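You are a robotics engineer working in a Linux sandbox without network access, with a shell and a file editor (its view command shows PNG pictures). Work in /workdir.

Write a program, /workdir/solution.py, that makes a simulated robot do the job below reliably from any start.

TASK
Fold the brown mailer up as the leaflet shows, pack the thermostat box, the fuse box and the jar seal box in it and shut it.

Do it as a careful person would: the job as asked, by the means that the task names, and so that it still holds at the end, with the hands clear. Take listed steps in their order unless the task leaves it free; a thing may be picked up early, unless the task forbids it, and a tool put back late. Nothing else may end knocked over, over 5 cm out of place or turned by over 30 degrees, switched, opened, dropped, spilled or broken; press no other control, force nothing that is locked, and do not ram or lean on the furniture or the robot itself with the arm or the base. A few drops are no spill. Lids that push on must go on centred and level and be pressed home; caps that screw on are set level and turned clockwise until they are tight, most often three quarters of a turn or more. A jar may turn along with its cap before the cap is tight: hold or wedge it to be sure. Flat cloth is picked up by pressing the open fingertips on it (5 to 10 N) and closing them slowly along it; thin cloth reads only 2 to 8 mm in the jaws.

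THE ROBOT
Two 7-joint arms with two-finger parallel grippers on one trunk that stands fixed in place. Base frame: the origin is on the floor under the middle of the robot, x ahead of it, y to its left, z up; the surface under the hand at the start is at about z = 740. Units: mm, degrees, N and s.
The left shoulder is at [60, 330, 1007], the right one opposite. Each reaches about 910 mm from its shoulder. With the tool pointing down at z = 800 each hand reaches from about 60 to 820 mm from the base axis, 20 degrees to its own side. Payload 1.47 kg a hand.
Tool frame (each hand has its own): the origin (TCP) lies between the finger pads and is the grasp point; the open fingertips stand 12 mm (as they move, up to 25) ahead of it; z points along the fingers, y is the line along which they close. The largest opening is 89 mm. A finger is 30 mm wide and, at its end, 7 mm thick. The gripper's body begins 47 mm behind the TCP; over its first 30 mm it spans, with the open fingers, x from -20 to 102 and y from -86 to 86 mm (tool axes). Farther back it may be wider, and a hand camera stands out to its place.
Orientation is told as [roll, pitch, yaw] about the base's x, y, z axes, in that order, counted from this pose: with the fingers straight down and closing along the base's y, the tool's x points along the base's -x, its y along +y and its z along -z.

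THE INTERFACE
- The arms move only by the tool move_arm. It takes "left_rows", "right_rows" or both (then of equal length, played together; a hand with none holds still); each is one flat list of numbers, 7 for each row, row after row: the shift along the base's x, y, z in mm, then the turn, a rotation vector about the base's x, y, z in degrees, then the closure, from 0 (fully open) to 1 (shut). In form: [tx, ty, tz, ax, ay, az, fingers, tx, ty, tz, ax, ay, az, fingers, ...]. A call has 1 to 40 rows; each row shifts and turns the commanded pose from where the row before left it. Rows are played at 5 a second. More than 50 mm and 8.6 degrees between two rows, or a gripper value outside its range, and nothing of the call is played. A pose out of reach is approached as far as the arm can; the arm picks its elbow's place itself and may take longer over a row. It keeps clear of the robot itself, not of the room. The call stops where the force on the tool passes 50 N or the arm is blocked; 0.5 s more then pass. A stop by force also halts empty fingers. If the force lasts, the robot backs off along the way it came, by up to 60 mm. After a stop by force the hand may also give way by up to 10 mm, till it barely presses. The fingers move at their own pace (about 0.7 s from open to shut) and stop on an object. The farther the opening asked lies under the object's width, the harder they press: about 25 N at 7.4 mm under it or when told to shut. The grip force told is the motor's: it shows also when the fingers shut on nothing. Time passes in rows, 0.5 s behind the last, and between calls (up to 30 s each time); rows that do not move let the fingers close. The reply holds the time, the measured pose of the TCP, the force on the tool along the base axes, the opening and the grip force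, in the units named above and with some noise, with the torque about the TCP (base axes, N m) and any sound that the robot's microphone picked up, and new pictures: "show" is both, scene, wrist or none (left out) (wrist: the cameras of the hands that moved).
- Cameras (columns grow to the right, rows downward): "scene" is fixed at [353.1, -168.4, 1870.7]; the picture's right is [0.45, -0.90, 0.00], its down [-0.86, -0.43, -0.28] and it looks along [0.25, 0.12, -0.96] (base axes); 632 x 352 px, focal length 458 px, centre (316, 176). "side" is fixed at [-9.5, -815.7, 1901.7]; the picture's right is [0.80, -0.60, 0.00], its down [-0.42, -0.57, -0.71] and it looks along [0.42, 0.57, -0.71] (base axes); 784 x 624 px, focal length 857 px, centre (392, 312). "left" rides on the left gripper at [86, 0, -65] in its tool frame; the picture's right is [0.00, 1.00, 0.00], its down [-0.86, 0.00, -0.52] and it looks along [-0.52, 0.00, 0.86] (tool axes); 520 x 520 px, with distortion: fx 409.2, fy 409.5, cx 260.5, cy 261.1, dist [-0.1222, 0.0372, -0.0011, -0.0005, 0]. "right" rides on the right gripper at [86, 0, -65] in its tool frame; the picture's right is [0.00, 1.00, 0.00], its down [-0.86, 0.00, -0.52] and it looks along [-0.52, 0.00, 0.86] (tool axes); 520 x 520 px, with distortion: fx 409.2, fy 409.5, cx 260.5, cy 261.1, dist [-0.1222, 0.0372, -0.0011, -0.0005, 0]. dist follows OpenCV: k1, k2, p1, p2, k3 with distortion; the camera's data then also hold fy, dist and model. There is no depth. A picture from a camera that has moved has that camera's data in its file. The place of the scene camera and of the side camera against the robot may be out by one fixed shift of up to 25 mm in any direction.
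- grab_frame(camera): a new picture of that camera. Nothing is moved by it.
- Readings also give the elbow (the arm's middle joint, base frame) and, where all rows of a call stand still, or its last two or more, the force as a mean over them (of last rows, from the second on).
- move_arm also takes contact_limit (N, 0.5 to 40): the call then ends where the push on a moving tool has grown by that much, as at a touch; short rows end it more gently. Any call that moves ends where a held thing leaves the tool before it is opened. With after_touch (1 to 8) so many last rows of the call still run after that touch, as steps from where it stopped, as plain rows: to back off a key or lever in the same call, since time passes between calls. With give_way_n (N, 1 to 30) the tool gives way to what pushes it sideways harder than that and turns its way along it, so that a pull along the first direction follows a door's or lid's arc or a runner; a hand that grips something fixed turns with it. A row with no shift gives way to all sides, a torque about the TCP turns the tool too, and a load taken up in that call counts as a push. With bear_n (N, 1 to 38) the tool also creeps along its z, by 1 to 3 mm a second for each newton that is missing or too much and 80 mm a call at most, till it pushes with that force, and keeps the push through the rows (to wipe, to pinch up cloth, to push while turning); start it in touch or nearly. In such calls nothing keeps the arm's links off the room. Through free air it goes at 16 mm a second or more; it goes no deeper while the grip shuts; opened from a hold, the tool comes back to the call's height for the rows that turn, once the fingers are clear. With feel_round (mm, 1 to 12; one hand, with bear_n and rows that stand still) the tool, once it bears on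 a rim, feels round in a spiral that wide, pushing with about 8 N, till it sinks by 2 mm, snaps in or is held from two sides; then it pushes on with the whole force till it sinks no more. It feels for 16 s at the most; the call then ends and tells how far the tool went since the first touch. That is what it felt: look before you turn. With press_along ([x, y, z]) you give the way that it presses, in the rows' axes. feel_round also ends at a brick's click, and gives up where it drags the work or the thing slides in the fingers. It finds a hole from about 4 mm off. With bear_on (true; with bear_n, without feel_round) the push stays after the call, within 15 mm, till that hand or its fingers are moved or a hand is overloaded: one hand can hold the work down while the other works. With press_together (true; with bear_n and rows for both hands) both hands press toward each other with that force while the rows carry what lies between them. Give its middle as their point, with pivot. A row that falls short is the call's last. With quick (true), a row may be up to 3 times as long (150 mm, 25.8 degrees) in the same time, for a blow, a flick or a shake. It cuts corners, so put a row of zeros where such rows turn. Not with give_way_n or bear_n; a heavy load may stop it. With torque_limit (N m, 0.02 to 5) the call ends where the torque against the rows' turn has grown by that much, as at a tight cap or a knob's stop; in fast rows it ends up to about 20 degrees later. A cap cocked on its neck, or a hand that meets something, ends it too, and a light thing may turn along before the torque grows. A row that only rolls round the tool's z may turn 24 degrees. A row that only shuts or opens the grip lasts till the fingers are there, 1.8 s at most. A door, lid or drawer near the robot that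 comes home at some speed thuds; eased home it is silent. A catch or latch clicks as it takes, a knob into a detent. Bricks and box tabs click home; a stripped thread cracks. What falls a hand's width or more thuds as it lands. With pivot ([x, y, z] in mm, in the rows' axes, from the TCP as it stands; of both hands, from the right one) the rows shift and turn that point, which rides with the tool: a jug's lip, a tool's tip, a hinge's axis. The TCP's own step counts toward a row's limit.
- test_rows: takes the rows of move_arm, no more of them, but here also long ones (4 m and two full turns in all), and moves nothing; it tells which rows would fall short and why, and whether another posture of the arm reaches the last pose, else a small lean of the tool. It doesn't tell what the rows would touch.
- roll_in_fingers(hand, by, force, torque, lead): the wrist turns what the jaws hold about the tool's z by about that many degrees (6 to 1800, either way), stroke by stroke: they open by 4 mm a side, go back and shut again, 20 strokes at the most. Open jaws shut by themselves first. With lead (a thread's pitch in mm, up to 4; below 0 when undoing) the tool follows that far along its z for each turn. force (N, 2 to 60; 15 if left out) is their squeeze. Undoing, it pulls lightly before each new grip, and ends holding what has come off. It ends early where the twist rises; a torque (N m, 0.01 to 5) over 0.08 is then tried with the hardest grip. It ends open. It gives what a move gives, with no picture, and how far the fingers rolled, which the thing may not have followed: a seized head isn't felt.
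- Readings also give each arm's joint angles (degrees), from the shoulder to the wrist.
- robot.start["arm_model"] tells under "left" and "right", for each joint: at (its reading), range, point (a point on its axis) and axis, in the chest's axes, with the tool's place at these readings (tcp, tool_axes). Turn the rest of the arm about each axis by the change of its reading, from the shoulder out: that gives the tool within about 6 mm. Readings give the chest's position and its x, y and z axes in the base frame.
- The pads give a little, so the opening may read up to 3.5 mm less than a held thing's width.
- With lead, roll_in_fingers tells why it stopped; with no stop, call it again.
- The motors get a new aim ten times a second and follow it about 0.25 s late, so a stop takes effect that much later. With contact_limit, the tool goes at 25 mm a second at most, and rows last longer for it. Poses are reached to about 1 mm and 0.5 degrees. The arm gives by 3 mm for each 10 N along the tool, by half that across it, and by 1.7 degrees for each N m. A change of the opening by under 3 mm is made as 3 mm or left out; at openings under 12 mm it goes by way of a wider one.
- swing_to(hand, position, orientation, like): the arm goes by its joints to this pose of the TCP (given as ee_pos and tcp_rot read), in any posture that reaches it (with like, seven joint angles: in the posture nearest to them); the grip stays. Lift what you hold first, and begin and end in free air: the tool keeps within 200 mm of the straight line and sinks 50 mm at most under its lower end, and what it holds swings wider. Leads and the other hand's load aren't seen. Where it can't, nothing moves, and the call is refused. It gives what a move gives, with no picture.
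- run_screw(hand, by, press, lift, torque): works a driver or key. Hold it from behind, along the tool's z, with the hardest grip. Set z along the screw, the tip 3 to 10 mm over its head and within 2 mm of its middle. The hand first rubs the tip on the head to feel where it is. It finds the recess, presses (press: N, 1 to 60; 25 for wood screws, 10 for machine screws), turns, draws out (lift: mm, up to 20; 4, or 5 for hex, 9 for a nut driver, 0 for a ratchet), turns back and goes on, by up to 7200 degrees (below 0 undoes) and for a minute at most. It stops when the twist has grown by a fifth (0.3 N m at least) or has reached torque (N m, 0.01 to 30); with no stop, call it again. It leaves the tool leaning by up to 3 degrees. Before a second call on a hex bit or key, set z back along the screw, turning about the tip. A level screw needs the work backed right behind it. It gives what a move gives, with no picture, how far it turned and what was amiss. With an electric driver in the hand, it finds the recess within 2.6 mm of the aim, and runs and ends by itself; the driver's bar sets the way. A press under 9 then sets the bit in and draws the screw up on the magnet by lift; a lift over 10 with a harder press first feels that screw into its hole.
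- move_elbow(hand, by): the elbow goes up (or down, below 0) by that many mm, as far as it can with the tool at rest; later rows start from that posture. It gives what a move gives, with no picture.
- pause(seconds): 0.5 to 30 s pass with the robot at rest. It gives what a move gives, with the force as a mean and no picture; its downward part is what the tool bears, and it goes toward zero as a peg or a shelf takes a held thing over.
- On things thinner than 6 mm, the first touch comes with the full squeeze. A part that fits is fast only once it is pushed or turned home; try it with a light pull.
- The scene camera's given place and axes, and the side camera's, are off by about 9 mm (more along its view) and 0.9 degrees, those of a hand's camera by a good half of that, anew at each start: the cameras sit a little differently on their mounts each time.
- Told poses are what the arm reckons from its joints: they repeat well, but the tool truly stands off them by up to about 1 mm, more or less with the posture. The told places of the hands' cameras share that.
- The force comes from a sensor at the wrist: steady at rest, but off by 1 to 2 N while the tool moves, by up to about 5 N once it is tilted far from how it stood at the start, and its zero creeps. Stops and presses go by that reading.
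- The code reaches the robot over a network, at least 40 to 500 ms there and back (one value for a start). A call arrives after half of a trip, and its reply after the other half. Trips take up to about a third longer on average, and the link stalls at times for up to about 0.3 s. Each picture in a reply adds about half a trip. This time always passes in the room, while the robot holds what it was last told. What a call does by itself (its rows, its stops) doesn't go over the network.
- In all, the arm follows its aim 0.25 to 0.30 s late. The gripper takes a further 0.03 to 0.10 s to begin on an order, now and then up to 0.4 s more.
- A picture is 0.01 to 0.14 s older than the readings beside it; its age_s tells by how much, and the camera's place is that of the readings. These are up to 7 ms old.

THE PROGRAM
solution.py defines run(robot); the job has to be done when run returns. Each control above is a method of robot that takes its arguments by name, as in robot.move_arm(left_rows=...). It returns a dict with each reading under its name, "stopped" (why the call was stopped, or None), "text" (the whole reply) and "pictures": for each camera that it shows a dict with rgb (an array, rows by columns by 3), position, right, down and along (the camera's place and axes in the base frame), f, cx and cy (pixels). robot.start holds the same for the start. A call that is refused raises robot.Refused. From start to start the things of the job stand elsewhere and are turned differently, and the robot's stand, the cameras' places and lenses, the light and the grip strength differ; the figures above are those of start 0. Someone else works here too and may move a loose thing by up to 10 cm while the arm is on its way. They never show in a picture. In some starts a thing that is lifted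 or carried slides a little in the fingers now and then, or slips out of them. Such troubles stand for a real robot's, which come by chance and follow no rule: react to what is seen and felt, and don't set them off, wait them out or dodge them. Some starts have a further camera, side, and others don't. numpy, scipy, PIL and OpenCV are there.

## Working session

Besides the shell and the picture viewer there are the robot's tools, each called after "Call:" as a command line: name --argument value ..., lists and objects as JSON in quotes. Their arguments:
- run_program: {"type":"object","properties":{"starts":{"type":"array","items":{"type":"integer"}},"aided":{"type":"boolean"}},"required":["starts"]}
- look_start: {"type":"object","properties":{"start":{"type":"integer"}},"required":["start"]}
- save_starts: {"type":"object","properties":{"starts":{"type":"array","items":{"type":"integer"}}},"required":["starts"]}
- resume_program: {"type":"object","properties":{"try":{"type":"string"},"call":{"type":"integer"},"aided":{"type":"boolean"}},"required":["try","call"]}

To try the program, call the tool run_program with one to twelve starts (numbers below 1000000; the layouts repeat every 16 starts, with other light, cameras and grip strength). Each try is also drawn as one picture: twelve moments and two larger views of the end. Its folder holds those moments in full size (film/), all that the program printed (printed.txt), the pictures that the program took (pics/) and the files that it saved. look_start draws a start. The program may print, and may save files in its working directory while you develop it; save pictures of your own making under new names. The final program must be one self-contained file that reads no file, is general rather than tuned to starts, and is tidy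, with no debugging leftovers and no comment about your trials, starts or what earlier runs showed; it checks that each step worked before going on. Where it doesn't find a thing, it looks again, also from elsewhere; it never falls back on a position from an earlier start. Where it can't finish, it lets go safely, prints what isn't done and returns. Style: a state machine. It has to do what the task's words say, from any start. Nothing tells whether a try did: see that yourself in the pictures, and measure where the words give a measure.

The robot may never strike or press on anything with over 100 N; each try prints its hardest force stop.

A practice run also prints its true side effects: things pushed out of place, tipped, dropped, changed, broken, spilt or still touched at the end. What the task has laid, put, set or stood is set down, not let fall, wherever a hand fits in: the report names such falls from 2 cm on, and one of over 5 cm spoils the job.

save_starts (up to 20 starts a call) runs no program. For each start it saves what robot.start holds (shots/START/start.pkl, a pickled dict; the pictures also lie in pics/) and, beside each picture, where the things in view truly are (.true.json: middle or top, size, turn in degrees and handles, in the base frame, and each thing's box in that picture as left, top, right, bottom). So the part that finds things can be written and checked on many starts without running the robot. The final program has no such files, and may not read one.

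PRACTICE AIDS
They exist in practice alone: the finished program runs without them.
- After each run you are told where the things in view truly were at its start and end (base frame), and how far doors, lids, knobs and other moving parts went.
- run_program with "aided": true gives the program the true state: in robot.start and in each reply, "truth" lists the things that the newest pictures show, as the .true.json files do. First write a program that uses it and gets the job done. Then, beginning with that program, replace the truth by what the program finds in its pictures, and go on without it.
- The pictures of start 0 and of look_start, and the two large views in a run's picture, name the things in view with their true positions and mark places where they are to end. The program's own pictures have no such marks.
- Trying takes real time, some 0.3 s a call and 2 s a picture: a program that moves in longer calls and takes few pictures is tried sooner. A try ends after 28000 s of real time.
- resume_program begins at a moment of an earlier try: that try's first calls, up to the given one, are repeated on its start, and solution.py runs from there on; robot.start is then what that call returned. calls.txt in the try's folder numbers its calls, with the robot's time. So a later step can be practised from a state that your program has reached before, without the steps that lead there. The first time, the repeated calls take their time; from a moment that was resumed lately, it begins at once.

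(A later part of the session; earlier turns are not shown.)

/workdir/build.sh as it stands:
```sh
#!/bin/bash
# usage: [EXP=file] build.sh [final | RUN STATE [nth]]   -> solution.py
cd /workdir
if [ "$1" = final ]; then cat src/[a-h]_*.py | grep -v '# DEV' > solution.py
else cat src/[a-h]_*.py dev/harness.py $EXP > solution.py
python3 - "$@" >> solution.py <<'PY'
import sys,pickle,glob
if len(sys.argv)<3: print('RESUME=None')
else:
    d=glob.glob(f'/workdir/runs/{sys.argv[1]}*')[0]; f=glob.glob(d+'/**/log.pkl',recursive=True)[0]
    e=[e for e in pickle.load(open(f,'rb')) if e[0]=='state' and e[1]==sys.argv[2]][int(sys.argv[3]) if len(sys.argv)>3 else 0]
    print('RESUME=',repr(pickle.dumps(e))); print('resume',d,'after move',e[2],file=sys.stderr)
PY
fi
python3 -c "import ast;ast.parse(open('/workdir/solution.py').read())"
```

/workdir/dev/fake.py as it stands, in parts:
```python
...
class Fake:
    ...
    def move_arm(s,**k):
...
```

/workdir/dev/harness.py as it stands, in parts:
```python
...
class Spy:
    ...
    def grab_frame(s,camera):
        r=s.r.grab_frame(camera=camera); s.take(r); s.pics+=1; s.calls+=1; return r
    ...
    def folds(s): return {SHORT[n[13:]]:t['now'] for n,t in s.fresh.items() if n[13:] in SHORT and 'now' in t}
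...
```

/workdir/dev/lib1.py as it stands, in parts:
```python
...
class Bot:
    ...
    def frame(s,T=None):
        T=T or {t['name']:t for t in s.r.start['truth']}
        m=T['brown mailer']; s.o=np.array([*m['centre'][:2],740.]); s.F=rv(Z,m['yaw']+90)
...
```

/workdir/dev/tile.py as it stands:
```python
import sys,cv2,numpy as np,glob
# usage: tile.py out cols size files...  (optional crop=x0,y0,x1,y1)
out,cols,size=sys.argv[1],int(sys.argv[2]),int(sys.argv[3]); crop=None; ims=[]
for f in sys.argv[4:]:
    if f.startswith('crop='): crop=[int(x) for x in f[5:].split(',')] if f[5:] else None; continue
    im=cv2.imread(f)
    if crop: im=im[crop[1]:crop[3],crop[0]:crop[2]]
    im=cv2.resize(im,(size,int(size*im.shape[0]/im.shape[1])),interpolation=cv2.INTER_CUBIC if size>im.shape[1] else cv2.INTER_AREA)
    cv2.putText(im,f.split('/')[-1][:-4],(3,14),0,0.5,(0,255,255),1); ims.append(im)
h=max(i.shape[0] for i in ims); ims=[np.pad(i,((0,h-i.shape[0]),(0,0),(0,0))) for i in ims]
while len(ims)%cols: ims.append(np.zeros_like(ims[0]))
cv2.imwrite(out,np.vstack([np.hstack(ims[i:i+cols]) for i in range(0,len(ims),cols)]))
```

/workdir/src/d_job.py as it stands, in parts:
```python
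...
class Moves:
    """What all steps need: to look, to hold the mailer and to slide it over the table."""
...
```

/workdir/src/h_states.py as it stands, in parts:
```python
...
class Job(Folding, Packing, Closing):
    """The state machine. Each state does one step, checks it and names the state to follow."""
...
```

```bash
cd /workdir && cat > dev/exp.py <<'E'

VERBOSE=True
_n0=Moves.note
def _n1(self,tag,hand=None,show=False):
    if tag in('pinch','90','back pressed') and hand is self.left: show=('left','right','scene')
    _n0(self,tag,hand,show)
    if hand is self.left: print('      grip',self.rig.reply['left_grasp_force'],'M',np.array(self.rig.reply['left_moment'])@self.rig.frame.axes*100)
Moves.note=_n1
Job.right_ears=lambda s:'done'
E
EXP=dev/exp.py ./build.sh 092_start198 back_wall; ls runs/092_start198/pics | grep side | head -2
```

```text
000_side.json
000_side.pngresume /workdir/runs/092_start198 after move 70
```

Call:
resume_program --try "092_start198" --call 70 --aided true

```text
start 198: the program ran to its end; ended at 229 s after 53 calls; force stops 0; side effects: none; picture: runs/093_start198/film.png
truly, at the start (base frame, mm): brown mailer middle [574.0, 190.0, 741.0], turned -65.0 degrees; thermostat box middle [534.0, -219.0, 758.0], turned 122.0 degrees; brown mailer inside top [577.0, 191.0, 743.0], turned -65.0 degrees; fuse box middle [602.0, -176.0, 758.0], turned 122.0 degrees; jar seal box middle [670.0, -134.0, 758.0], turned 122.0 degrees; brown mailer left front ear middle [458.0, 258.0, 741.0], turned to -0.0 degrees (shut 90.0, open 0.0); brown mailer front wall middle [503.0, 157.0, 741.0], turned to 0.0 degrees (shut 90.0, open 0.0); brown mailer left outer wall middle [522.0, 301.0, 741.0], turned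 to -0.0 degrees (shut 90.0, open 0.0); brown mailer left wall top middle [509.0, 330.0, 741.0], turned to -0.0 degrees (shut 90.0, open 0.0); brown mailer left inner wall middle [495.0, 359.0, 741.0], turned to -0.0 degrees (shut 90.0, open 0.0); brown mailer left back ear middle [596.0, 323.0, 741.0], turned to 0.0 degrees (shut 90.0, open 0.0); brown mailer right front ear middle [551.0, 57.0, 741.0], turned to -0.0 degrees (shut 90.0, open 0.0); brown mailer back wall middle [645.0, 223.0, 741.0], turned to -0.0 degrees (shut 90.0, open 0.0); brown mailer right outer wall middle [626.0, 79.0, 741.0], turned to -0.0 degrees (shut 90.0, open 0.0); brown mailer left lid wing middle [670.0, 348.0, 741.0], turned to 0.0 degrees (shut 90.0, open 0.0); brown mailer right wall top middle [639.0, 49.0, 741.0], turned to -0.0 degrees (shut 90.0, open 0.0)
truly, at the end (base frame, mm): brown mailer middle [550.0, 208.0, 742.0], turned -68.0 degrees; thermostat box middle [534.0, -219.0, 758.0], turned 122.0 degrees; brown mailer inside top [553.0, 209.0, 743.0], turned -68.0 degrees; fuse box middle [602.0, -176.0, 758.0], turned 122.0 degrees; jar seal box middle [670.0, -134.0, 758.0], turned 122.0 degrees; brown mailer left lid wing middle [562.0, 322.0, 847.0], turned to -21.1 degrees (shut 90.0, open 0.0); brown mailer right lid wing middle [630.0, 129.0, 847.0], turned to 0.8 degrees (shut 90.0, open 0.0); brown mailer tuck flap middle [590.0, 224.0, 920.0], turned to -0.0 degrees (shut 90.0, open 0.0); brown mailer right front ear middle [534.0, 83.0, 767.0], turned to -15.7 degrees (shut 90.0, open 0.0); brown mailer left inner wall middle [481.0, 381.0, 743.0], turned to 0.2 degrees (shut 90.0, open 0.0); brown mailer left back ear middle [564.0, 331.0, 769.0], turned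 to -28.2 degrees (shut 90.0, open 0.0); brown mailer right inner wall middle [619.0, 35.0, 742.0], turned to 0.0 degrees (shut 90.0, open 0.0); brown mailer left wall top middle [492.0, 352.0, 742.0], turned to 0.2 degrees (shut 90.0, open 0.0); brown mailer left front ear middle [453.0, 288.0, 767.0], turned to -15.7 degrees (shut 90.0, open 0.0); brown mailer right wall top middle [607.0, 64.0, 741.0], turned to 0.1 degrees (shut 90.0, open 0.0); brown mailer lid middle [593.0, 225.0, 847.0], turned to 1.3 degrees (shut 90.0, open 0.0)
truly, parts that move: brown mailer left front ear turns from 90 (shut) to 0 (open) degrees: -0 at the start, -38 to -0 on the way, -15.7 at the end; brown mailer front wall turns from 90 (shut) to 0 (open) degrees: 0 at the start, 0 to 149.7 on the way, 77.8 at the end; brown mailer left outer wall turns from 90 (shut) to 0 (open) degrees: -0 at the start, -0 to 0.7 on the way, 0.7 at the end; brown mailer left wall top turns from 90 (shut) to 0 (open) degrees: -0 at the start, -0 to 0.2 on the way, 0.2 at the end; brown mailer left inner wall turns from 90 (shut) to 0 (open) degrees: -0 at the start, -0 to 0.2 on the way, 0.2 at the end; brown mailer left back ear turns from 90 (shut) to 0 (open) degrees: 0 at the start, -61.1 to 0 on the way, -28.2 at the end; brown mailer right front ear turns from 90 (shut) to 0 (open) degrees: -0 at the start, -38 to -0 on the way, -15.7 at the end; brown mailer back wall turns from 90 (shut) to 0 (open) degrees: -0 at the start, -0 to 91.1 on the way, 90.9 at the end
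STATE back_wall t=138 #70 
    see p1 sl [555.7 205.3  19.7] err [-0.3  0.3 -0.3] 0.97 
tilted t=152 #77 l [132. 129.  44.] F [-0.2 -0.2 -0.2] gap 49.6 
      true ([557.0, 204.0, 756.0], 20.0) F=90 RO=7 eLF=-16 eRF=-16 {'left inner wall': 42.0}
      grip 0.3 M [-0.7 -1.9  3. ]
level t=156 #80 r [-49.1 -30.9  31.8] F [ 0.  -1.1  0. ] gap 3.1 
pinch t=160 #82 l [131.1  87.8  11. ] F [-3.1 -2.4 -0.1] gap 3.1 
      true ([556.0, 208.0, 744.0], 20.0) F=90 eRF=-16 wL=40 
      grip 11.5 M [-7.2  3.6  5. ]
pin t=182 #96 r [   0.2 -185.2   11.9] F [ 0.6  0.5 21.5] gap 0.0 
90 t=188 #97 l [46.7 93.4 85.2] F [-0.1 -2.7 -0.8] gap 3.1 
      true ([547.0, 207.0, 743.0], 23.0) B=79 LID=17 eRF=-16 wL=-8 
      grip 11.7 M [-9.4 18.2  2. ]
back t=192 #101 l [-18.4  89.8  53.9] F [-1.6  0.5 16.7] gap 3.1 
      grip 11.9 M [-31.  -12.3  -1. ]
back t=194 #102 l [-20.5  89.8  50.7] F [-2.1  0.4 17.4] gap 3.1 
      grip 11.2 M [-39.6 -15.6  -3. ]
back t=196 #103 l [-21.8  89.5  48. ] F [-1.4  0.3 18.3] gap 3.7 
      grip 11.5 M [-40.  -19.7  -4. ]
back t=197 #104 l [-22.6  89.   44.9] F [-0.5 -0.1 20.4] gap 3.7 
      grip 12.5 M [-40.6 -21.6  -7. ]
back t=199 #105 l [-24.   88.4  41.4] F [-0.1 -1.4 19.5] gap 4.1 
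      grip 12.0 M [-42.3 -26.3   2. ]
back t=200 #106 l [-26.   88.2  36.9] F [-0.9 -1.5 17. ] gap 4.4 
      grip 12.2 M [-39.2 -29.5  -2. ]
back pressed t=200 #106 l [-26.   88.2  36.9] F [-0.9 -1.5 17. ] gap 4.4 
      true ([551.0, 209.0, 741.0], 22.0) LID=-12 eLB=-61 eLF=-16 eRB=-59 eRF=-16 wL=-42 
      grip 12.2 M [-39.2 -29.5  -2. ]
    SWING left t=218 [  -8.5   13.6  -54.7  113.1   56.8  108.9 -138.5] -> [ -11.5   13.1  -51.4  112.8   56.1  108.6 -138. ] [-0.3  0.2  0.1] None
    SWING right t=226 [  -2.6   15.3    0.5  106.8   68.1   76.5 -119.6] -> [  -3.    15.4    1.   106.5   67.7   76.5 -119.2] [ 0.1 -0.1  0.6] None
    see p13 slr [548.4 207.7  21.4] err [-1.6 -0.3 -0.6] 0.91 B=91 wL=-20
STATE right_ears t=228 #123 
The mailer is folded, packed and shut.
```

```bash
cd /workdir && cat > dev/exp.py <<'E'

def run(robot):
    spy=Spy(robot)
    for c in ('left','right','scene','side'):
        try: spy.grab_frame(c)
        except Exception as e: print(c,e)
    print({k:round(v) for k,v in spy.folds().items() if abs(v)>2})
    print({n[13:]:t['centre'] for n,t in spy.T.items() if n[13:] in ('','lid','left lid wing','back wall')})
    print({k:v for k,v in robot.start.items() if k.startswith('left') and 'joint' not in k})
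E
EXP=dev/exp.py ./build.sh; sed -n '92,102p' runs/092_start198/calls.txt | cut -c1-200
```

```text
92 181.7 s move_arm
93 183.1 s move_arm
94 188.4 s move_arm
95 192.9 s move_arm
96 194.5 s move_arm
97 196.1 s move_arm
98 197.6 s move_arm
99 199.2 s move_arm
100 200.8 s move_arm
101 205.0 s move_arm
102 206.7 s move_arm
```

Call:
resume_program --try "092_start198" --call 100 --aided true

```text
start 198: the program ran to its end; ended at 201 s after 4 calls; force stops 0; side effects: parcel back is still touched; parcel left dust is still touched; parcel left back ear is still touched; parcel right inner is still touched; picture: runs/094_start198/film.png
truly, at the start (base frame, mm): brown mailer middle [574.0, 190.0, 741.0], turned -65.0 degrees; thermostat box middle [534.0, -219.0, 758.0], turned 122.0 degrees; brown mailer inside top [577.0, 191.0, 743.0], turned -65.0 degrees; fuse box middle [602.0, -176.0, 758.0], turned 122.0 degrees; jar seal box middle [670.0, -134.0, 758.0], turned 122.0 degrees; brown mailer left front ear middle [458.0, 258.0, 741.0], turned to -0.0 degrees (shut 90.0, open 0.0); brown mailer front wall middle [503.0, 157.0, 741.0], turned to 0.0 degrees (shut 90.0, open 0.0); brown mailer left outer wall middle [522.0, 301.0, 741.0], turned to -0.0 degrees (shut 90.0, open 0.0); brown mailer left wall top middle [509.0, 330.0, 741.0], turned to -0.0 degrees (shut 90.0, open 0.0); brown mailer left inner wall middle [495.0, 359.0, 741.0], turned to -0.0 degrees (shut 90.0, open 0.0); brown mailer left back ear middle [596.0, 323.0, 741.0], turned to 0.0 degrees (shut 90.0, open 0.0); brown mailer right front ear middle [551.0, 57.0, 741.0], turned to -0.0 degrees (shut 90.0, open 0.0); brown mailer back wall middle [645.0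, 223.0, 741.0], turned to -0.0 degrees (shut 90.0, open 0.0); brown mailer right outer wall middle [626.0, 79.0, 741.0], turned to -0.0 degrees (shut 90.0, open 0.0); brown mailer left lid wing middle [670.0, 348.0, 741.0], turned to 0.0 degrees (shut 90.0, open 0.0); brown mailer right wall top middle [639.0, 49.0, 741.0], turned to -0.0 degrees (shut 90.0, open 0.0)
truly, at the end (base frame, mm): brown mailer middle [543.0, 205.0, 741.0], turned -66.0 degrees; thermostat box middle [534.0, -219.0, 758.0], turned 122.0 degrees; brown mailer inside top [546.0, 206.0, 743.0], turned -66.0 degrees; fuse box middle [602.0, -176.0, 758.0], turned 122.0 degrees; jar seal box middle [670.0, -134.0, 758.0], turned 122.0 degrees; brown mailer right inner wall middle [618.0, 34.0, 741.0], turned to 0.1 degrees (shut 90.0, open 0.0); brown mailer left lid wing middle [479.0, 283.0, 815.0], turned to -40.3 degrees (shut 90.0, open 0.0); brown mailer left back ear middle [527.0, 318.0, 764.0], turned to -20.3 degrees (shut 90.0, open 0.0); brown mailer right wall top middle [605.0, 63.0, 741.0], turned to -0.1 degrees (shut 90.0, open 0.0); brown mailer left outer wall middle [493.0, 317.0, 742.0], turned to 1.4 degrees (shut 90.0, open 0.0); brown mailer left front ear middle [445.0, 282.0, 768.0], turned to -15.7 degrees (shut 90.0, open 0.0); brown mailer left wall top middle [480.0, 346.0, 743.0], turned to -0.0 degrees (shut 90.0, open 0.0); brown mailer right outer wall middle [592.0, 92.0, 741.0], turned to -0.0 degrees (shut 90.0, open 0.0); brown mailer left inner wall middle [468.0, 375.0, 744.0], turned to 0.0 degrees (shut 90.0, open 0.0); brown mailer right back ear middle [615.0, 116.0, 763.0], turned to -17.2 degrees (shut 90.0, open 0.0); brown mailer right front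 ear middle [534.0, 80.0, 768.0], turned to -15.7 degrees (shut 90.0, open 0.0)
truly, parts that move: brown mailer left front ear turns from 90 (shut) to 0 (open) degrees: -0 at the start, -15.8 to -0 on the way, -15.7 at the end; brown mailer front wall turns from 90 (shut) to 0 (open) degrees: 0 at the start, 0 to 94.7 on the way, 83.1 at the end; brown mailer left outer wall turns from 90 (shut) to 0 (open) degrees: -0 at the start, -0 to 1.4 on the way, 1.4 at the end; brown mailer left wall top turns from 90 (shut) to 0 (open) degrees: -0 at the start, -0 to -0 on the way, -0 at the end; brown mailer left inner wall turns from 90 (shut) to 0 (open) degrees: -0 at the start, -0 to -0 on the way, 0 at the end; brown mailer left back ear turns from 90 (shut) to 0 (open) degrees: 0 at the start, -20.3 to 0 on the way, -20.3 at the end; brown mailer right front ear turns from 90 (shut) to 0 (open) degrees: -0 at the start, -15.8 to -0 on the way, -15.7 at the end; brown mailer back wall turns from 90 (shut) to 0 (open) degrees: -0 at the start, -0 to 72.6 on the way, 72.6 at the end
{'wL': -40, 'eLB': -20, 'eLF': -16, 'eRB': -17, 'eRF': -16}
{'': [670.0, -134.0, 758.0], 'left lid wing': [479.0, 283.0, 815.0]}
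{'left_ee_pos': [506.2, 303.5, 798.9], 'left_tcp_rot': [-48.7, 40.4, 19.3], 'left_wrist_force': [-8.2, 5.5, 40.0], 'left_mean force': [-8.1, 5.4, 39.76], 'left_moment': [-0.14, 0.02, 0.23], 'left_finger_gap': 5.4, 'left_grasp_force': 19.8, 'left_elbow': [189.0, 557.0, 1149.0]}
```

```bash
cd /workdir && python3 dev/tile.py /tmp/o.png 2 520 $(ls runs/094_start198/pics/*_{left,right,side,scene}.png | grep -v /000) && ls runs/094_start198/pics | tr '\n' ' '
```

```text
128_left.json 128_left.png 129_right.json 129_right.png 130_scene.json 130_scene.png 131_side.json 131_side.png 
```

View /tmp/o.png

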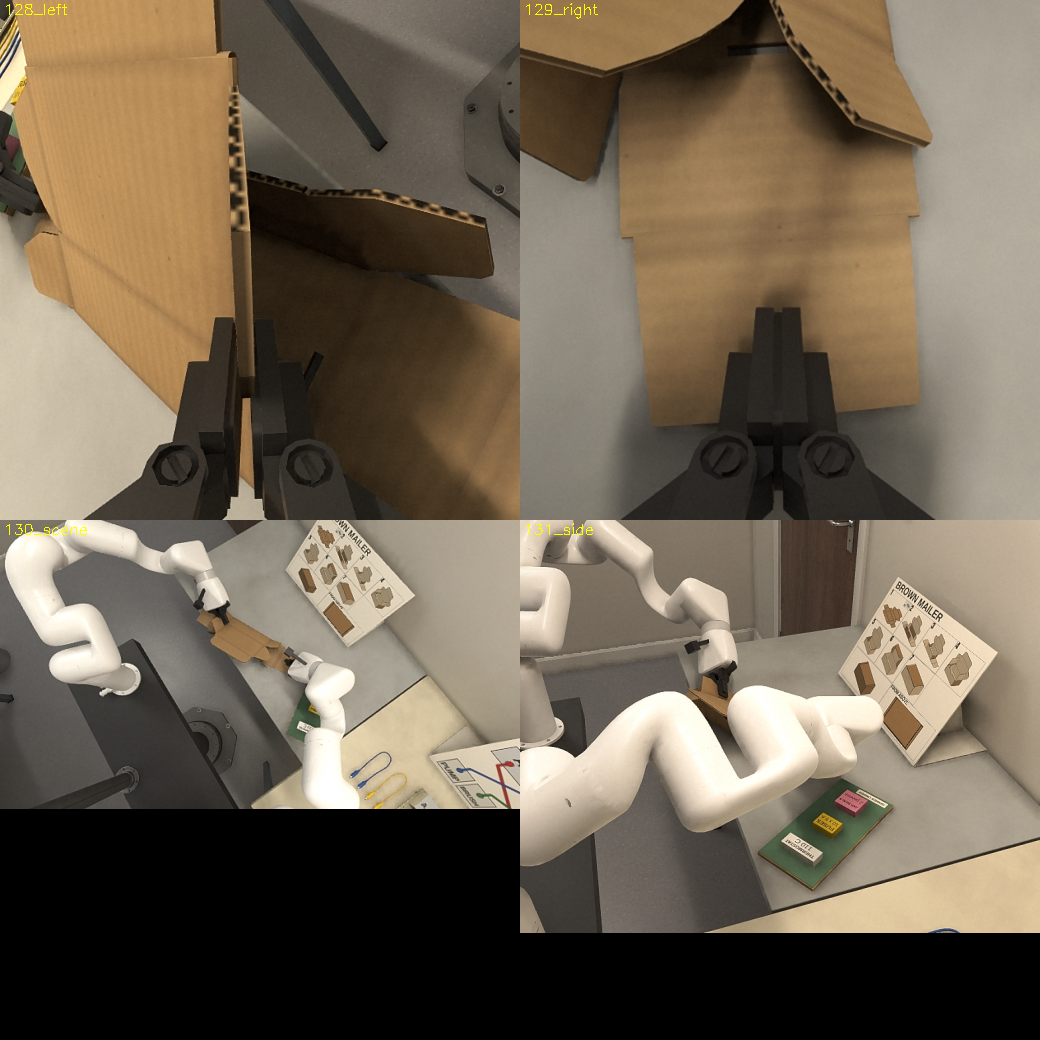

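Call:
resume_program --try "092_start198" --call 93 --aided true

```text
start 198: the program ran to its end; ended at 183 s after 4 calls; force stops 0; side effects: parcel left dust is still touched; parcel right inner is still touched; picture: runs/095_start198/film.png
truly, at the start (base frame, mm): brown mailer middle [574.0, 190.0, 741.0], turned -65.0 degrees; thermostat box middle [534.0, -219.0, 758.0], turned 122.0 degrees; brown mailer inside top [577.0, 191.0, 743.0], turned -65.0 degrees; fuse box middle [602.0, -176.0, 758.0], turned 122.0 degrees; jar seal box middle [670.0, -134.0, 758.0], turned 122.0 degrees; brown mailer left front ear middle [458.0, 258.0, 741.0], turned to -0.0 degrees (shut 90.0, open 0.0); brown mailer front wall middle [503.0, 157.0, 741.0], turned to 0.0 degrees (shut 90.0, open 0.0); brown mailer left outer wall middle [522.0, 301.0, 741.0], turned to -0.0 degrees (shut 90.0, open 0.0); brown mailer left wall top middle [509.0, 330.0, 741.0], turned to -0.0 degrees (shut 90.0, open 0.0); brown mailer left inner wall middle [495.0, 359.0, 741.0], turned to -0.0 degrees (shut 90.0, open 0.0); brown mailer left back ear middle [596.0, 323.0, 741.0], turned to 0.0 degrees (shut 90.0, open 0.0); brown mailer right front ear middle [551.0, 57.0, 741.0], turned to -0.0 degrees (shut 90.0, open 0.0); brown mailer back wall middle [645.0, 223.0, 741.0], turned to -0.0 degrees (shut 90.0, open 0.0); brown mailer right outer wall middle [626.0, 79.0, 741.0], turned to -0.0 degrees (shut 90.0, open 0.0); brown mailer left lid wing middle [670.0, 348.0, 741.0], turned to 0.0 degrees (shut 90.0, open 0.0); brown mailer right wall top middle [639.0, 49.0, 741.0], turned to -0.0 degrees (shut 90.0, open 0.0)
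truly, at the end (base frame, mm): brown mailer middle [557.0, 210.0, 745.0], turned -70.0 degrees; thermostat box middle [534.0, -219.0, 758.0], turned 122.0 degrees; brown mailer inside top [561.0, 211.0, 746.0], turned -70.0 degrees; fuse box middle [602.0, -176.0, 758.0], turned 122.0 degrees; jar seal box middle [670.0, -134.0, 758.0], turned 122.0 degrees; brown mailer left lid wing middle [669.0, 354.0, 761.0], turned to 37.0 degrees (shut 90.0, open 0.0); brown mailer right inner wall middle [620.0, 34.0, 741.0], turned to 0.1 degrees (shut 90.0, open 0.0); brown mailer left back ear middle [592.0, 340.0, 749.0], turned to 0.0 degrees (shut 90.0, open 0.0); brown mailer right wall top middle [609.0, 64.0, 741.0], turned to -0.0 degrees (shut 90.0, open 0.0); brown mailer right outer wall middle [598.0, 94.0, 742.0], turned to 1.9 degrees (shut 90.0, open 0.0); brown mailer right front ear middle [540.0, 85.0, 768.0], turned to -15.8 degrees (shut 90.0, open 0.0); brown mailer lid middle [703.0, 262.0, 745.0], turned to -0.1 degrees (shut 90.0, open 0.0); brown mailer back wall middle [631.0, 236.0, 745.0], turned to 0.1 degrees (shut 90.0, open 0.0); brown mailer right back ear middle [667.0, 131.0, 742.0], turned to 1.7 degrees (shut 90.0, open 0.0); brown mailer left outer wall middle [516.0, 325.0, 749.0], turned to 0.0 degrees (shut 90.0, open 0.0); brown mailer left wall top middle [505.0, 355.0, 750.0], turned to -0.0 degrees (shut 90.0, open 0.0)
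truly, parts that move: brown mailer left front ear turns from 90 (shut) to 0 (open) degrees: -0 at the start, -15.8 to -0 on the way, -15.8 at the end; brown mailer front wall turns from 90 (shut) to 0 (open) degrees: 0 at the start, 0 to 94.7 on the way, 83.1 at the end; brown mailer left outer wall turns from 90 (shut) to 0 (open) degrees: -0 at the start, -0 to -0 on the way, 0 at the end; brown mailer left wall top turns from 90 (shut) to 0 (open) degrees: -0 at the start, -0 to -0 on the way, -0 at the end; brown mailer left inner wall turns from 90 (shut) to 0 (open) degrees: -0 at the start, -0 to -0 on the way, 0 at the end; brown mailer left back ear turns from 90 (shut) to 0 (open) degrees: 0 at the start, 0 to 0 on the way, 0 at the end; brown mailer right front ear turns from 90 (shut) to 0 (open) degrees: -0 at the start, -15.8 to -0 on the way, -15.8 at the end; brown mailer back wall turns from 90 (shut) to 0 (open) degrees: -0 at the start, -0 to 0.4 on the way, 0.1 at the end
{'wL': 37, 'eRF': -16}
{'': [670.0, -134.0, 758.0], 'left lid wing': [669.0, 354.0, 761.0], 'lid': [703.0, 262.0, 745.0], 'back wall': [631.0, 236.0, 745.0]}
{'left_ee_pos': [643.0, 352.7, 768.2], 'left_tcp_rot': [48.3, -0.1, -160.3], 'left_wrist_force': [0.3, -0.6, -0.2], 'left_mean force': [0.29, -0.49, -0.12], 'left_moment': [-0.03, 0.0, 0.01], 'left_finger_gap': 4.4, 'left_grasp_force': 1.8, 'left_elbow': [306.0, 312.0, 1173.0]}
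```

Call:
resume_program --try "092_start198" --call 94 --aided true

```text
start 198: the program ran to its end; ended at 189 s after 4 calls; force stops 0; side effects: parcel left dust is still touched; parcel right inner is still touched; picture: runs/096_start198/film.png
truly, at the start (base frame, mm): brown mailer middle [574.0, 190.0, 741.0], turned -65.0 degrees; thermostat box middle [534.0, -219.0, 758.0], turned 122.0 degrees; brown mailer inside top [577.0, 191.0, 743.0], turned -65.0 degrees; fuse box middle [602.0, -176.0, 758.0], turned 122.0 degrees; jar seal box middle [670.0, -134.0, 758.0], turned 122.0 degrees; brown mailer left front ear middle [458.0, 258.0, 741.0], turned to -0.0 degrees (shut 90.0, open 0.0); brown mailer front wall middle [503.0, 157.0, 741.0], turned to 0.0 degrees (shut 90.0, open 0.0); brown mailer left outer wall middle [522.0, 301.0, 741.0], turned to -0.0 degrees (shut 90.0, open 0.0); brown mailer left wall top middle [509.0, 330.0, 741.0], turned to -0.0 degrees (shut 90.0, open 0.0); brown mailer left inner wall middle [495.0, 359.0, 741.0], turned to -0.0 degrees (shut 90.0, open 0.0); brown mailer left back ear middle [596.0, 323.0, 741.0], turned to 0.0 degrees (shut 90.0, open 0.0); brown mailer right front ear middle [551.0, 57.0, 741.0], turned to -0.0 degrees (shut 90.0, open 0.0); brown mailer back wall middle [645.0, 223.0, 741.0], turned to -0.0 degrees (shut 90.0, open 0.0); brown mailer right outer wall middle [626.0, 79.0, 741.0], turned to -0.0 degrees (shut 90.0, open 0.0); brown mailer left lid wing middle [670.0, 348.0, 741.0], turned to 0.0 degrees (shut 90.0, open 0.0); brown mailer right wall top middle [639.0, 49.0, 741.0], turned to -0.0 degrees (shut 90.0, open 0.0)
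truly, at the end (base frame, mm): brown mailer middle [542.0, 204.0, 745.0], turned -66.0 degrees; thermostat box middle [534.0, -219.0, 758.0], turned 122.0 degrees; brown mailer inside top [545.0, 206.0, 747.0], turned -66.0 degrees; fuse box middle [602.0, -176.0, 758.0], turned 122.0 degrees; jar seal box middle [670.0, -134.0, 758.0], turned 122.0 degrees; brown mailer left lid wing middle [566.0, 323.0, 852.0], turned to -5.0 degrees (shut 90.0, open 0.0); brown mailer right inner wall middle [618.0, 34.0, 741.0], turned to 0.1 degrees (shut 90.0, open 0.0); brown mailer left back ear middle [549.0, 328.0, 776.0], turned to 0.0 degrees (shut 90.0, open 0.0); brown mailer right wall top middle [605.0, 63.0, 741.0], turned to -0.1 degrees (shut 90.0, open 0.0); brown mailer right outer wall middle [592.0, 92.0, 741.0], turned to 2.4 degrees (shut 90.0, open 0.0); brown mailer left outer wall middle [492.0, 316.0, 750.0], turned to 0.0 degrees (shut 90.0, open 0.0); brown mailer right front ear middle [534.0, 79.0, 767.0], turned to -15.7 degrees (shut 90.0, open 0.0); brown mailer right back ear middle [640.0, 125.0, 767.0], turned to -1.4 degrees (shut 90.0, open 0.0); brown mailer left wall top middle [479.0, 345.0, 752.0], turned to -0.0 degrees (shut 90.0, open 0.0); brown mailer lid middle [606.0, 228.0, 848.0], turned to 14.8 degrees (shut 90.0, open 0.0); brown mailer back wall middle [595.0, 227.0, 773.0], turned to 72.6 degrees (shut 90.0, open 0.0)
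truly, parts that move: brown mailer left front ear turns from 90 (shut) to 0 (open) degrees: -0 at the start, -0 to -0 on the way, -0 at the end; brown mailer front wall turns from 90 (shut) to 0 (open) degrees: 0 at the start, 0 to 0 on the way, 0 at the end; brown mailer left outer wall turns from 90 (shut) to 0 (open) degrees: -0 at the start, -0 to -0 on the way, 0 at the end; brown mailer left wall top turns from 90 (shut) to 0 (open) degrees: -0 at the start, -0 to -0 on the way, -0 at the end; brown mailer left inner wall turns from 90 (shut) to 0 (open) degrees: -0 at the start, -0 to -0 on the way, -0 at the end; brown mailer left back ear turns from 90 (shut) to 0 (open) degrees: 0 at the start, 0 to 0 on the way, 0 at the end; brown mailer right front ear turns from 90 (shut) to 0 (open) degrees: -0 at the start, -15.8 to -0 on the way, -15.7 at the end; brown mailer back wall turns from 90 (shut) to 0 (open) degrees: -0 at the start, -0 to 72.6 on the way, 72.6 at the end
{'wL': -5, 'RO': 2, 'eRF': -16, 'LID': 15, 'B': 73}
{'': [670.0, -134.0, 758.0], 'left lid wing': [566.0, 323.0, 852.0], 'lid': [606.0, 228.0, 848.0], 'back wall': [595.0, 227.0, 773.0]}
{'left_ee_pos': [561.8, 334.9, 826.0], 'left_tcp_rot': [-84.8, 83.7, 19.8], 'left_wrist_force': [-0.6, 1.3, 0.4], 'left_moment': [-0.1, 0.16, 0.0], 'left_finger_gap': 8.2, 'left_grasp_force': 6.6, 'left_elbow': [318.1, 372.1, 1149.1]}
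```

```bash
cd /workdir && cat > dev/exp.py <<'E'

def run(robot):
    c=lambda g:1-g/88.7
    def go(gaps,mv=0.0,hold=3):
        rows=[x for i,g in enumerate(gaps) for x in [0,0,mv*(1 if i%2==0 else -1)*(i<len(gaps)//2*2),0,0,0,c(g)]]+[0,0,0,0,0,0,c(gaps[-1])]*hold
        r=robot.move_arm(left_rows=rows); return f"{r['left_finger_gap']}/{r['left_grasp_force']}"
    print('start',robot.start['left_finger_gap'],robot.start['left_grasp_force'])
    print('as is',go([0],0,2),go([0],0,5))
    for name,gaps,mv in (('3 rows',[9.3,4.7,0],.5),('2 rows',[7,0],.5),('4 rows',[10.5,7,3.5,0],.5),('1 row',[0,0],.5),('shut only',[0],0)):
        out=[]
        for k in range(6):
            go([14],0,1); a=go(gaps,mv); out.append(a+'>'+go([0,0],.5,2))
        print(name,*out)
E
EXP=dev/exp.py ./build.sh
```

```text
(no output)
```

Call:
resume_program --try "092_start198" --call 93

```text
start 198: the program ran to its end; ended at 357 s after 92 calls; force stops 0; side effects: parcel lid is still touched; parcel left dust is still touched; parcel right inner is still touched; picture: runs/097_start198/film.png
truly, at the start (base frame, mm): brown mailer middle [574.0, 190.0, 741.0], turned -65.0 degrees; thermostat box middle [534.0, -219.0, 758.0], turned 122.0 degrees; brown mailer inside top [577.0, 191.0, 743.0], turned -65.0 degrees; fuse box middle [602.0, -176.0, 758.0], turned 122.0 degrees; jar seal box middle [670.0, -134.0, 758.0], turned 122.0 degrees; brown mailer left front ear middle [458.0, 258.0, 741.0], turned to -0.0 degrees (shut 90.0, open 0.0); brown mailer front wall middle [503.0, 157.0, 741.0], turned to 0.0 degrees (shut 90.0, open 0.0); brown mailer left outer wall middle [522.0, 301.0, 741.0], turned to -0.0 degrees (shut 90.0, open 0.0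); brown mailer left wall top middle [509.0, 330.0, 741.0], turned to -0.0 degrees (shut 90.0, open 0.0); brown mailer left inner wall middle [495.0, 359.0, 741.0], turned to -0.0 degrees (shut 90.0, open 0.0); brown mailer left back ear middle [596.0, 323.0, 741.0], turned to 0.0 degrees (shut 90.0, open 0.0); brown mailer right front ear middle [551.0, 57.0, 741.0], turned to -0.0 degrees (shut 90.0, open 0.0); brown mailer back wall middle [645.0, 223.0, 741.0], turned to -0.0 degrees (shut 90.0, open 0.0); brown mailer right outer wall middle [626.0, 79.0, 741.0], turned to -0.0 degrees (shut 90.0, open 0.0); brown mailer left lid wing middle [670.0, 348.0, 741.0], turned to 0.0 degrees (shut 90.0, open 0.0); brown mailer right wall top middle [639.0, 49.0, 741.0], turned to -0.0 degrees (shut 90.0, open 0.0)
truly, at the end (base frame, mm): brown mailer middle [550.0, 207.0, 748.0], turned -68.0 degrees; thermostat box middle [534.0, -219.0, 758.0], turned 122.0 degrees; brown mailer inside top [553.0, 209.0, 749.0], turned -68.0 degrees; fuse box middle [602.0, -176.0, 758.0], turned 122.0 degrees; jar seal box middle [670.0, -134.0, 758.0], turned 122.0 degrees; brown mailer left lid wing middle [656.0, 356.0, 767.0], turned to 38.3 degrees (shut 90.0, open 0.0); brown mailer right inner wall middle [619.0, 35.0, 741.0], turned to 0.4 degrees (shut 90.0, open 0.0); brown mailer right wall top middle [607.0, 64.0, 742.0], turned to 0.5 degrees (shut 90.0, open 0.0); brown mailer left back ear middle [579.0, 339.0, 754.0], turned to 0.0 degrees (shut 90.0, open 0.0); brown mailer right outer wall middle [595.0, 94.0, 742.0], turned to 2.2 degrees (shut 90.0, open 0.0); brown mailer lid middle [693.0, 265.0, 748.0], turned to 0.9 degrees (shut 90.0, open 0.0); brown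 mailer right front ear middle [537.0, 82.0, 768.0], turned to -15.7 degrees (shut 90.0, open 0.0); brown mailer back wall middle [622.0, 237.0, 748.0], turned to 0.1 degrees (shut 90.0, open 0.0); brown mailer right back ear middle [662.0, 133.0, 742.0], turned to 1.6 degrees (shut 90.0, open 0.0); brown mailer tuck flap middle [760.0, 292.0, 750.0], turned to -0.0 degrees (shut 90.0, open 0.0); brown mailer left outer wall middle [504.0, 321.0, 754.0], turned to -0.1 degrees (shut 90.0, open 0.0)
truly, parts that move: brown mailer left front ear turns from 90 (shut) to 0 (open) degrees: -0 at the start, -0 to -0 on the way, -0 at the end; brown mailer front wall turns from 90 (shut) to 0 (open) degrees: 0 at the start, 0 to 0 on the way, 0 at the end; brown mailer left outer wall turns from 90 (shut) to 0 (open) degrees: -0 at the start, -0.1 to -0 on the way, -0.1 at the end; brown mailer left wall top turns from 90 (shut) to 0 (open) degrees: -0 at the start, -0 to -0 on the way, -0 at the end; brown mailer left inner wall turns from 90 (shut) to 0 (open) degrees: -0 at the start, -0 to -0 on the way, -0 at the end; brown mailer left back ear turns from 90 (shut) to 0 (open) degrees: 0 at the start, 0 to 0 on the way, 0 at the end; brown mailer right front ear turns from 90 (shut) to 0 (open) degrees: -0 at the start, -15.8 to -0 on the way, -15.7 at the end; brown mailer back wall turns from 90 (shut) to 0 (open) degrees: -0 at the start, -0.1 to 0.5 on the way, 0.1 at the end
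start 4.4 1.8
as is 4.4/1.6 4.4/1.5
3 rows 5.1/2.3>5.1/2.5 3.1/4.1>3.1/4.2 3.1/6.3>3.1/6.9 2.7/22.1>2.7/22.3 4.8/2.8>4.8/2.4 3.1/2.9>3.1/3.2
2 rows 2.7/25.0>2.7/24.9 2.7/24.7>2.7/24.9 2.7/25.0>2.7/25.1 2.7/24.6>2.7/24.8 2.7/24.8>2.7/25.0 2.7/25.1>2.7/25.3
4 rows 2.7/24.8>2.7/24.4 3.1/19.6>3.1/19.1 3.1/14.7>3.1/15.0 3.1/24.8>3.1/25.3 2.7/22.8>2.7/22.7 3.1/15.0>3.1/15.2
1 row 2.7/24.9>2.7/24.9 3.1/24.5>3.1/25.0 3.1/25.0>3.1/24.7 3.1/25.3>3.1/24.8 3.1/24.9>3.1/24.6 3.1/24.7>2.7/24.8
shut only 3.1/25.2>3.1/25.3 3.1/25.1>3.1/24.9 3.1/24.4>3.1/24.8 3.1/24.6>3.1/25.3 3.1/24.7>3.1/25.2 3.1/24.8>3.1/25.5
```

```bash
cd /workdir; for s in 200 201; do echo == $s; sed -n '/STATE tuck/,$p' runs/092_start$s/full.txt | grep -v SWING | cut -c1-130 | head -38; done
```

```text
== 200
STATE tuck t=682 #299 
    see p64 sl [568.5 111.1   3.9] err  0.88 
pinch t=693 #305 l [-5.7 89.8 44.6] F [ 0.2 -0.2 -0.1] gap 9.6 
    see p66 sr [569.2 112.1   3.6] err  0.90 
pinch t=719 #314 r [ 40.3 -56.4 180.2] F [ 3.   3.7 -1.5] gap 2.8 
    see p68 sr [569.  111.8   3.8] err  0.90 TK=63
STATE right_wing t=735 #321 
    see p70 sr [569.1 111.8   3.8] err  0.90 
wing squeezed t=754 #329 r [ 44.1 -56.5 112.9] F [ 3.2  3.3 -2. ] gap 10.8 
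    see p72 sr [569.3 111.3   3.7] err  0.91 wR=90
STATE left_wing t=760 #334 
    see p74 sr [570.2 111.6   4.1] err  0.95 
pinch t=779 #344 r [ -6.  -89.6  44.4] F [-0.3 -0.2  0.9] gap 9.6 
    see p76 sl [569.6 112.1   4.5] err  0.87 
wing squeezed t=815 #358 l [ 44.1  57.  112.6] F [-0.7 -0.9 -0.2] gap 11.2 
    see p78 sl [569.2 112.5   5. ] err  0.93 wL=91
STATE shut t=821 #363 
    see p80 slr [568.7 112.6   4.1] err  0.90 
    see p83 sl [569.4 111.4   5. ] err  0.98 
tuck entered t=856 #381 l [ 43.3  -0.3 124.2] F [-1.4 -0.2  3.3] gap 54.8 
tuck squeezed t=860 #383 l [ 42.9  -0.4 127.8] F [ 0.4  0.1 -0.2] gap 14.4 
66 t=868 #385 l [-17.   -0.8  77.9] F [-0.6  0.5  3.9] gap 38.8 
led in t=872 #387 l [-37.6   0.1  55.1] F [0.2 0.7 4.2] gap 65.2 
    see p85 sl [566.9 109.5   4.9] err  0.73 
lid pressed t=886 #395 l [-27.2  -0.2  63.1] F [-4.   1.2 10.9] gap 0.0 
shut: the lid does not go down
STATE shut t=908 #402 
    see p87 slr [572.6 111.1   5. ] err  0.94 TK=68 LID=50
    see p90 slr [572.6 111.    4.9] err  0.93 
    see p93 sl [572.  110.3   4.8] err  0.87 
tuck entered t=936 #416 l [-3.9  0.2 95.1] F [-0.4 -0.1  0.2] gap 54.4 
shut: the tuck flap was not felt
STATE shut t=961 #424 
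    see p95 slr [603.7 113.3   4.9] err  0.94 TK=89 LID=49
    see p98 slr [603.6 113.2   5. ] err  0.94 
    see p101 sl [603.1 113.    4.9] err  0.90 
tuck entered t=994 #440 l [-3.5  0.1 95.5] F [-0.5  0.   0.5] gap 54.0 
shut: the tuck flap was not felt
== 201
STATE tuck t=658 #322 
    see p66 sl [569.2 115.4   3.5] err  0.95 
pinch t=669 #328 l [-6.2 89.7 44.9] F [ 0.2 -0.   0.2] gap 9.5 
    see p68 sr [570.6 114.9   3.9] err  0.94 
pinch t=687 #334 r [ 47.9 -55.5 180.2] F [-1.   2.2  1.8] gap 2.7 
    see p70 sr [571.4 114.2   4.2] err  0.96 TK=62
STATE right_wing t=702 #341 
    see p72 sr [571.5 114.2   4.2] err  0.96 
wing squeezed t=719 #349 r [ 45.6 -56.  113. ] F [-0.6  3.1  1.3] gap 10.9 
    see p74 sr [571.3 114.5   4.1] err  0.98 wR=90
STATE left_wing t=725 #354 
    see p76 sr [571.3 113.3   4.3] err  0.94 
pinch t=740 #363 r [ -5.9 -89.4  45.1] F [-1.1 -0.2  0. ] gap 9.5 
    see p78 sl [571.1 112.5   4.7] err  0.95 
wing squeezed t=771 #377 l [ 47.9  56.2 113.1] F [-0.3 -1.7  1.4] gap 10.9 
    see p80 sl [571.  113.3   4.8] err  0.93 wL=85
STATE shut t=777 #382 
    see p82 slr [570.9 112.9   4.3] err  0.93 
    see p85 sl [570.4 113.4   4.5] err  0.95 
tuck entered t=808 #400 l [ 45.9  -0.8 124.3] F [-1.2  0.3  3.4] gap 54.4 
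tuck squeezed t=810 #401 l [ 46.8   0.2 127.4] F [ 0.2  0.4 -0.4] gap 14.5 
66 t=818 #403 l [-15.8  -1.6  78.3] F [-2.3  0.3  5.3] gap 38.8 
led in t=822 #405 l [-34.3  -0.8  58.6] F [2.1 0.9 9.7] gap 66.5 
    see p87 sl [559.7 112.6   4.9] err  0.94 
    see p89 sl [493.4 107.4   4.4] err  0.85 
    see p91 sl [489.9 106.8   5.5] err  0.90 
lid pressed t=846 #422 l [-28.1  -0.5  65.6] F [-4.   1.3 10.4] gap 0.0 
shut: the lid does not go down
STATE shut t=866 #429 
    see p93 slr [505.9 101.3   6.5] err  0.95 TK=73 LID=50
    see p96 slr [505.8 101.1   6.5] err  0.96 
    see p99 sl [505.  101.6   6.5] err  0.97 
tuck entered t=896 #445 l [-4.  -0.  94.6] F [ 0.   0.2 -0.1] gap 54.1 
shut: the tuck flap was not felt
STATE shut t=918 #452 
    see p101 slr [534.1 105.2   6.7] err  0.96 TK=93 LID=49
    see p104 slr [533.6 104.8   6.8] err  0.96 
    see p107 sl [533.2 105.1   6.7] err  0.97 
```

```bash
cd /workdir && P=runs/092_start200/pics; Q=runs/092_start201/pics; ls $P | grep png | sed -n '86,96p' | tr '\n' ' '; echo; ls $Q | grep png | sed -n '88,100p' | tr '\n' ' '; sed -n '/STATE shut/,$p' runs/092_start200/full.txt | grep -v SWING | cut -c1-130 | tail -12;  sed -n '/STATE shut/,$p' runs/092_start201/full.txt | grep -v SWING | cut -c1-130 | tail -18
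```

```text
413_right.png 415_scene.png 416_left.png 428_scene.png 429_left.png 444_scene.png 445_left.png 446_right.png 447_scene.png 448_left.png 449_right.png 
430_right.png 432_scene.png 433_left.png 446_scene.png 447_left.png 450_scene.png 451_left.png 453_scene.png 454_left.png 468_scene.png 469_left.png 470_right.png 473_scene.png     see p103 slr [634.9 115.9   5. ] err  0.94 TK=89 LID=49
    see p106 slr [635.  115.8   5. ] err  0.93 
    see p109 sl [635.4 116.2   5. ] err  0.99 
tuck entered t=1051 #464 l [-4.1  1.  96. ] F [-0.1 -0.1 -0.1] gap 54.0 
shut: the tuck flap was not felt
STATE shut t=1075 #472 
    see p111 slr [665.9 118.7   5.4] err  0.93 TK=89 LID=49
    see p114 slr [666.1 118.8   5.5] err  0.93 
    see p117 sl [665.  118.4   5.3] err  0.87 
tuck entered t=1109 #489 l [-2.8  0.1 95.2] F [-0.6  0.2  0.2] gap 54.4 
shut: the tuck flap was not felt
Not done: shut and the steps after it.
66 t=1011 #496 l [-15.8   0.1  76.9] F [0.3 0.1 1.1] gap 38.8 
led in t=1016 #498 l [-32.5  -0.5  61.2] F [ 4.7  0.3 10.6] gap 66.8 
    see p117 sl [551.5 115.5   7.3] err  0.75 
    see p119 sl [560.3 109.    6.8] err  0.75 
    see p121 sl [558.6 113.1   7.6] err  0.78 
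lid pressed t=1046 #516 l [-27.9  -0.9  65.8] F [-4.2  1.   9.6] gap 0.0 
shut: the lid does not go down
STATE shut t=1067 #523 
    see p123 slr [566.7 105.4   7.8] err  0.88 TK=73 LID=52
    see p126 slr [566.7 105.4   7.8] err  0.87 
    see p129 sl [566.5 106.1   7.8] err  0.87 
tuck entered t=1096 #539 l [-4.5  0.2 93.6] F [-0.6  0.4  0.8] gap 54.1 
tuck squeezed t=1098 #540 l [-8.4 -0.5 97.1] F [-0.5  1.   0.2] gap 10.9 
66 t=1106 #542 l [-14.9  -0.5  76.2] F [-0.3  0.1  0.2] gap 38.8 
led in t=1110 #544 l [-35.5   0.1  56.3] F [0.6 0.1 5.7] gap 64.8 
    LOST p131 sl [566.5 106.1   7.8] err  0.22 
shut: the mailer is not where it was
Not done: shut and the steps after it.
```

```bash
cd /workdir && P=runs/092_start200/pics; Q=runs/092_start201/pics; python3 dev/tile.py /tmp/o.png 3 440 $P/416_left.png $P/429_left.png $P/445_left.png $P/446_right.png $Q/447_left.png $Q/451_left.png $Q/454_left.png $Q/469_left.png $Q/470_right.png
```

```text
(no output)
```

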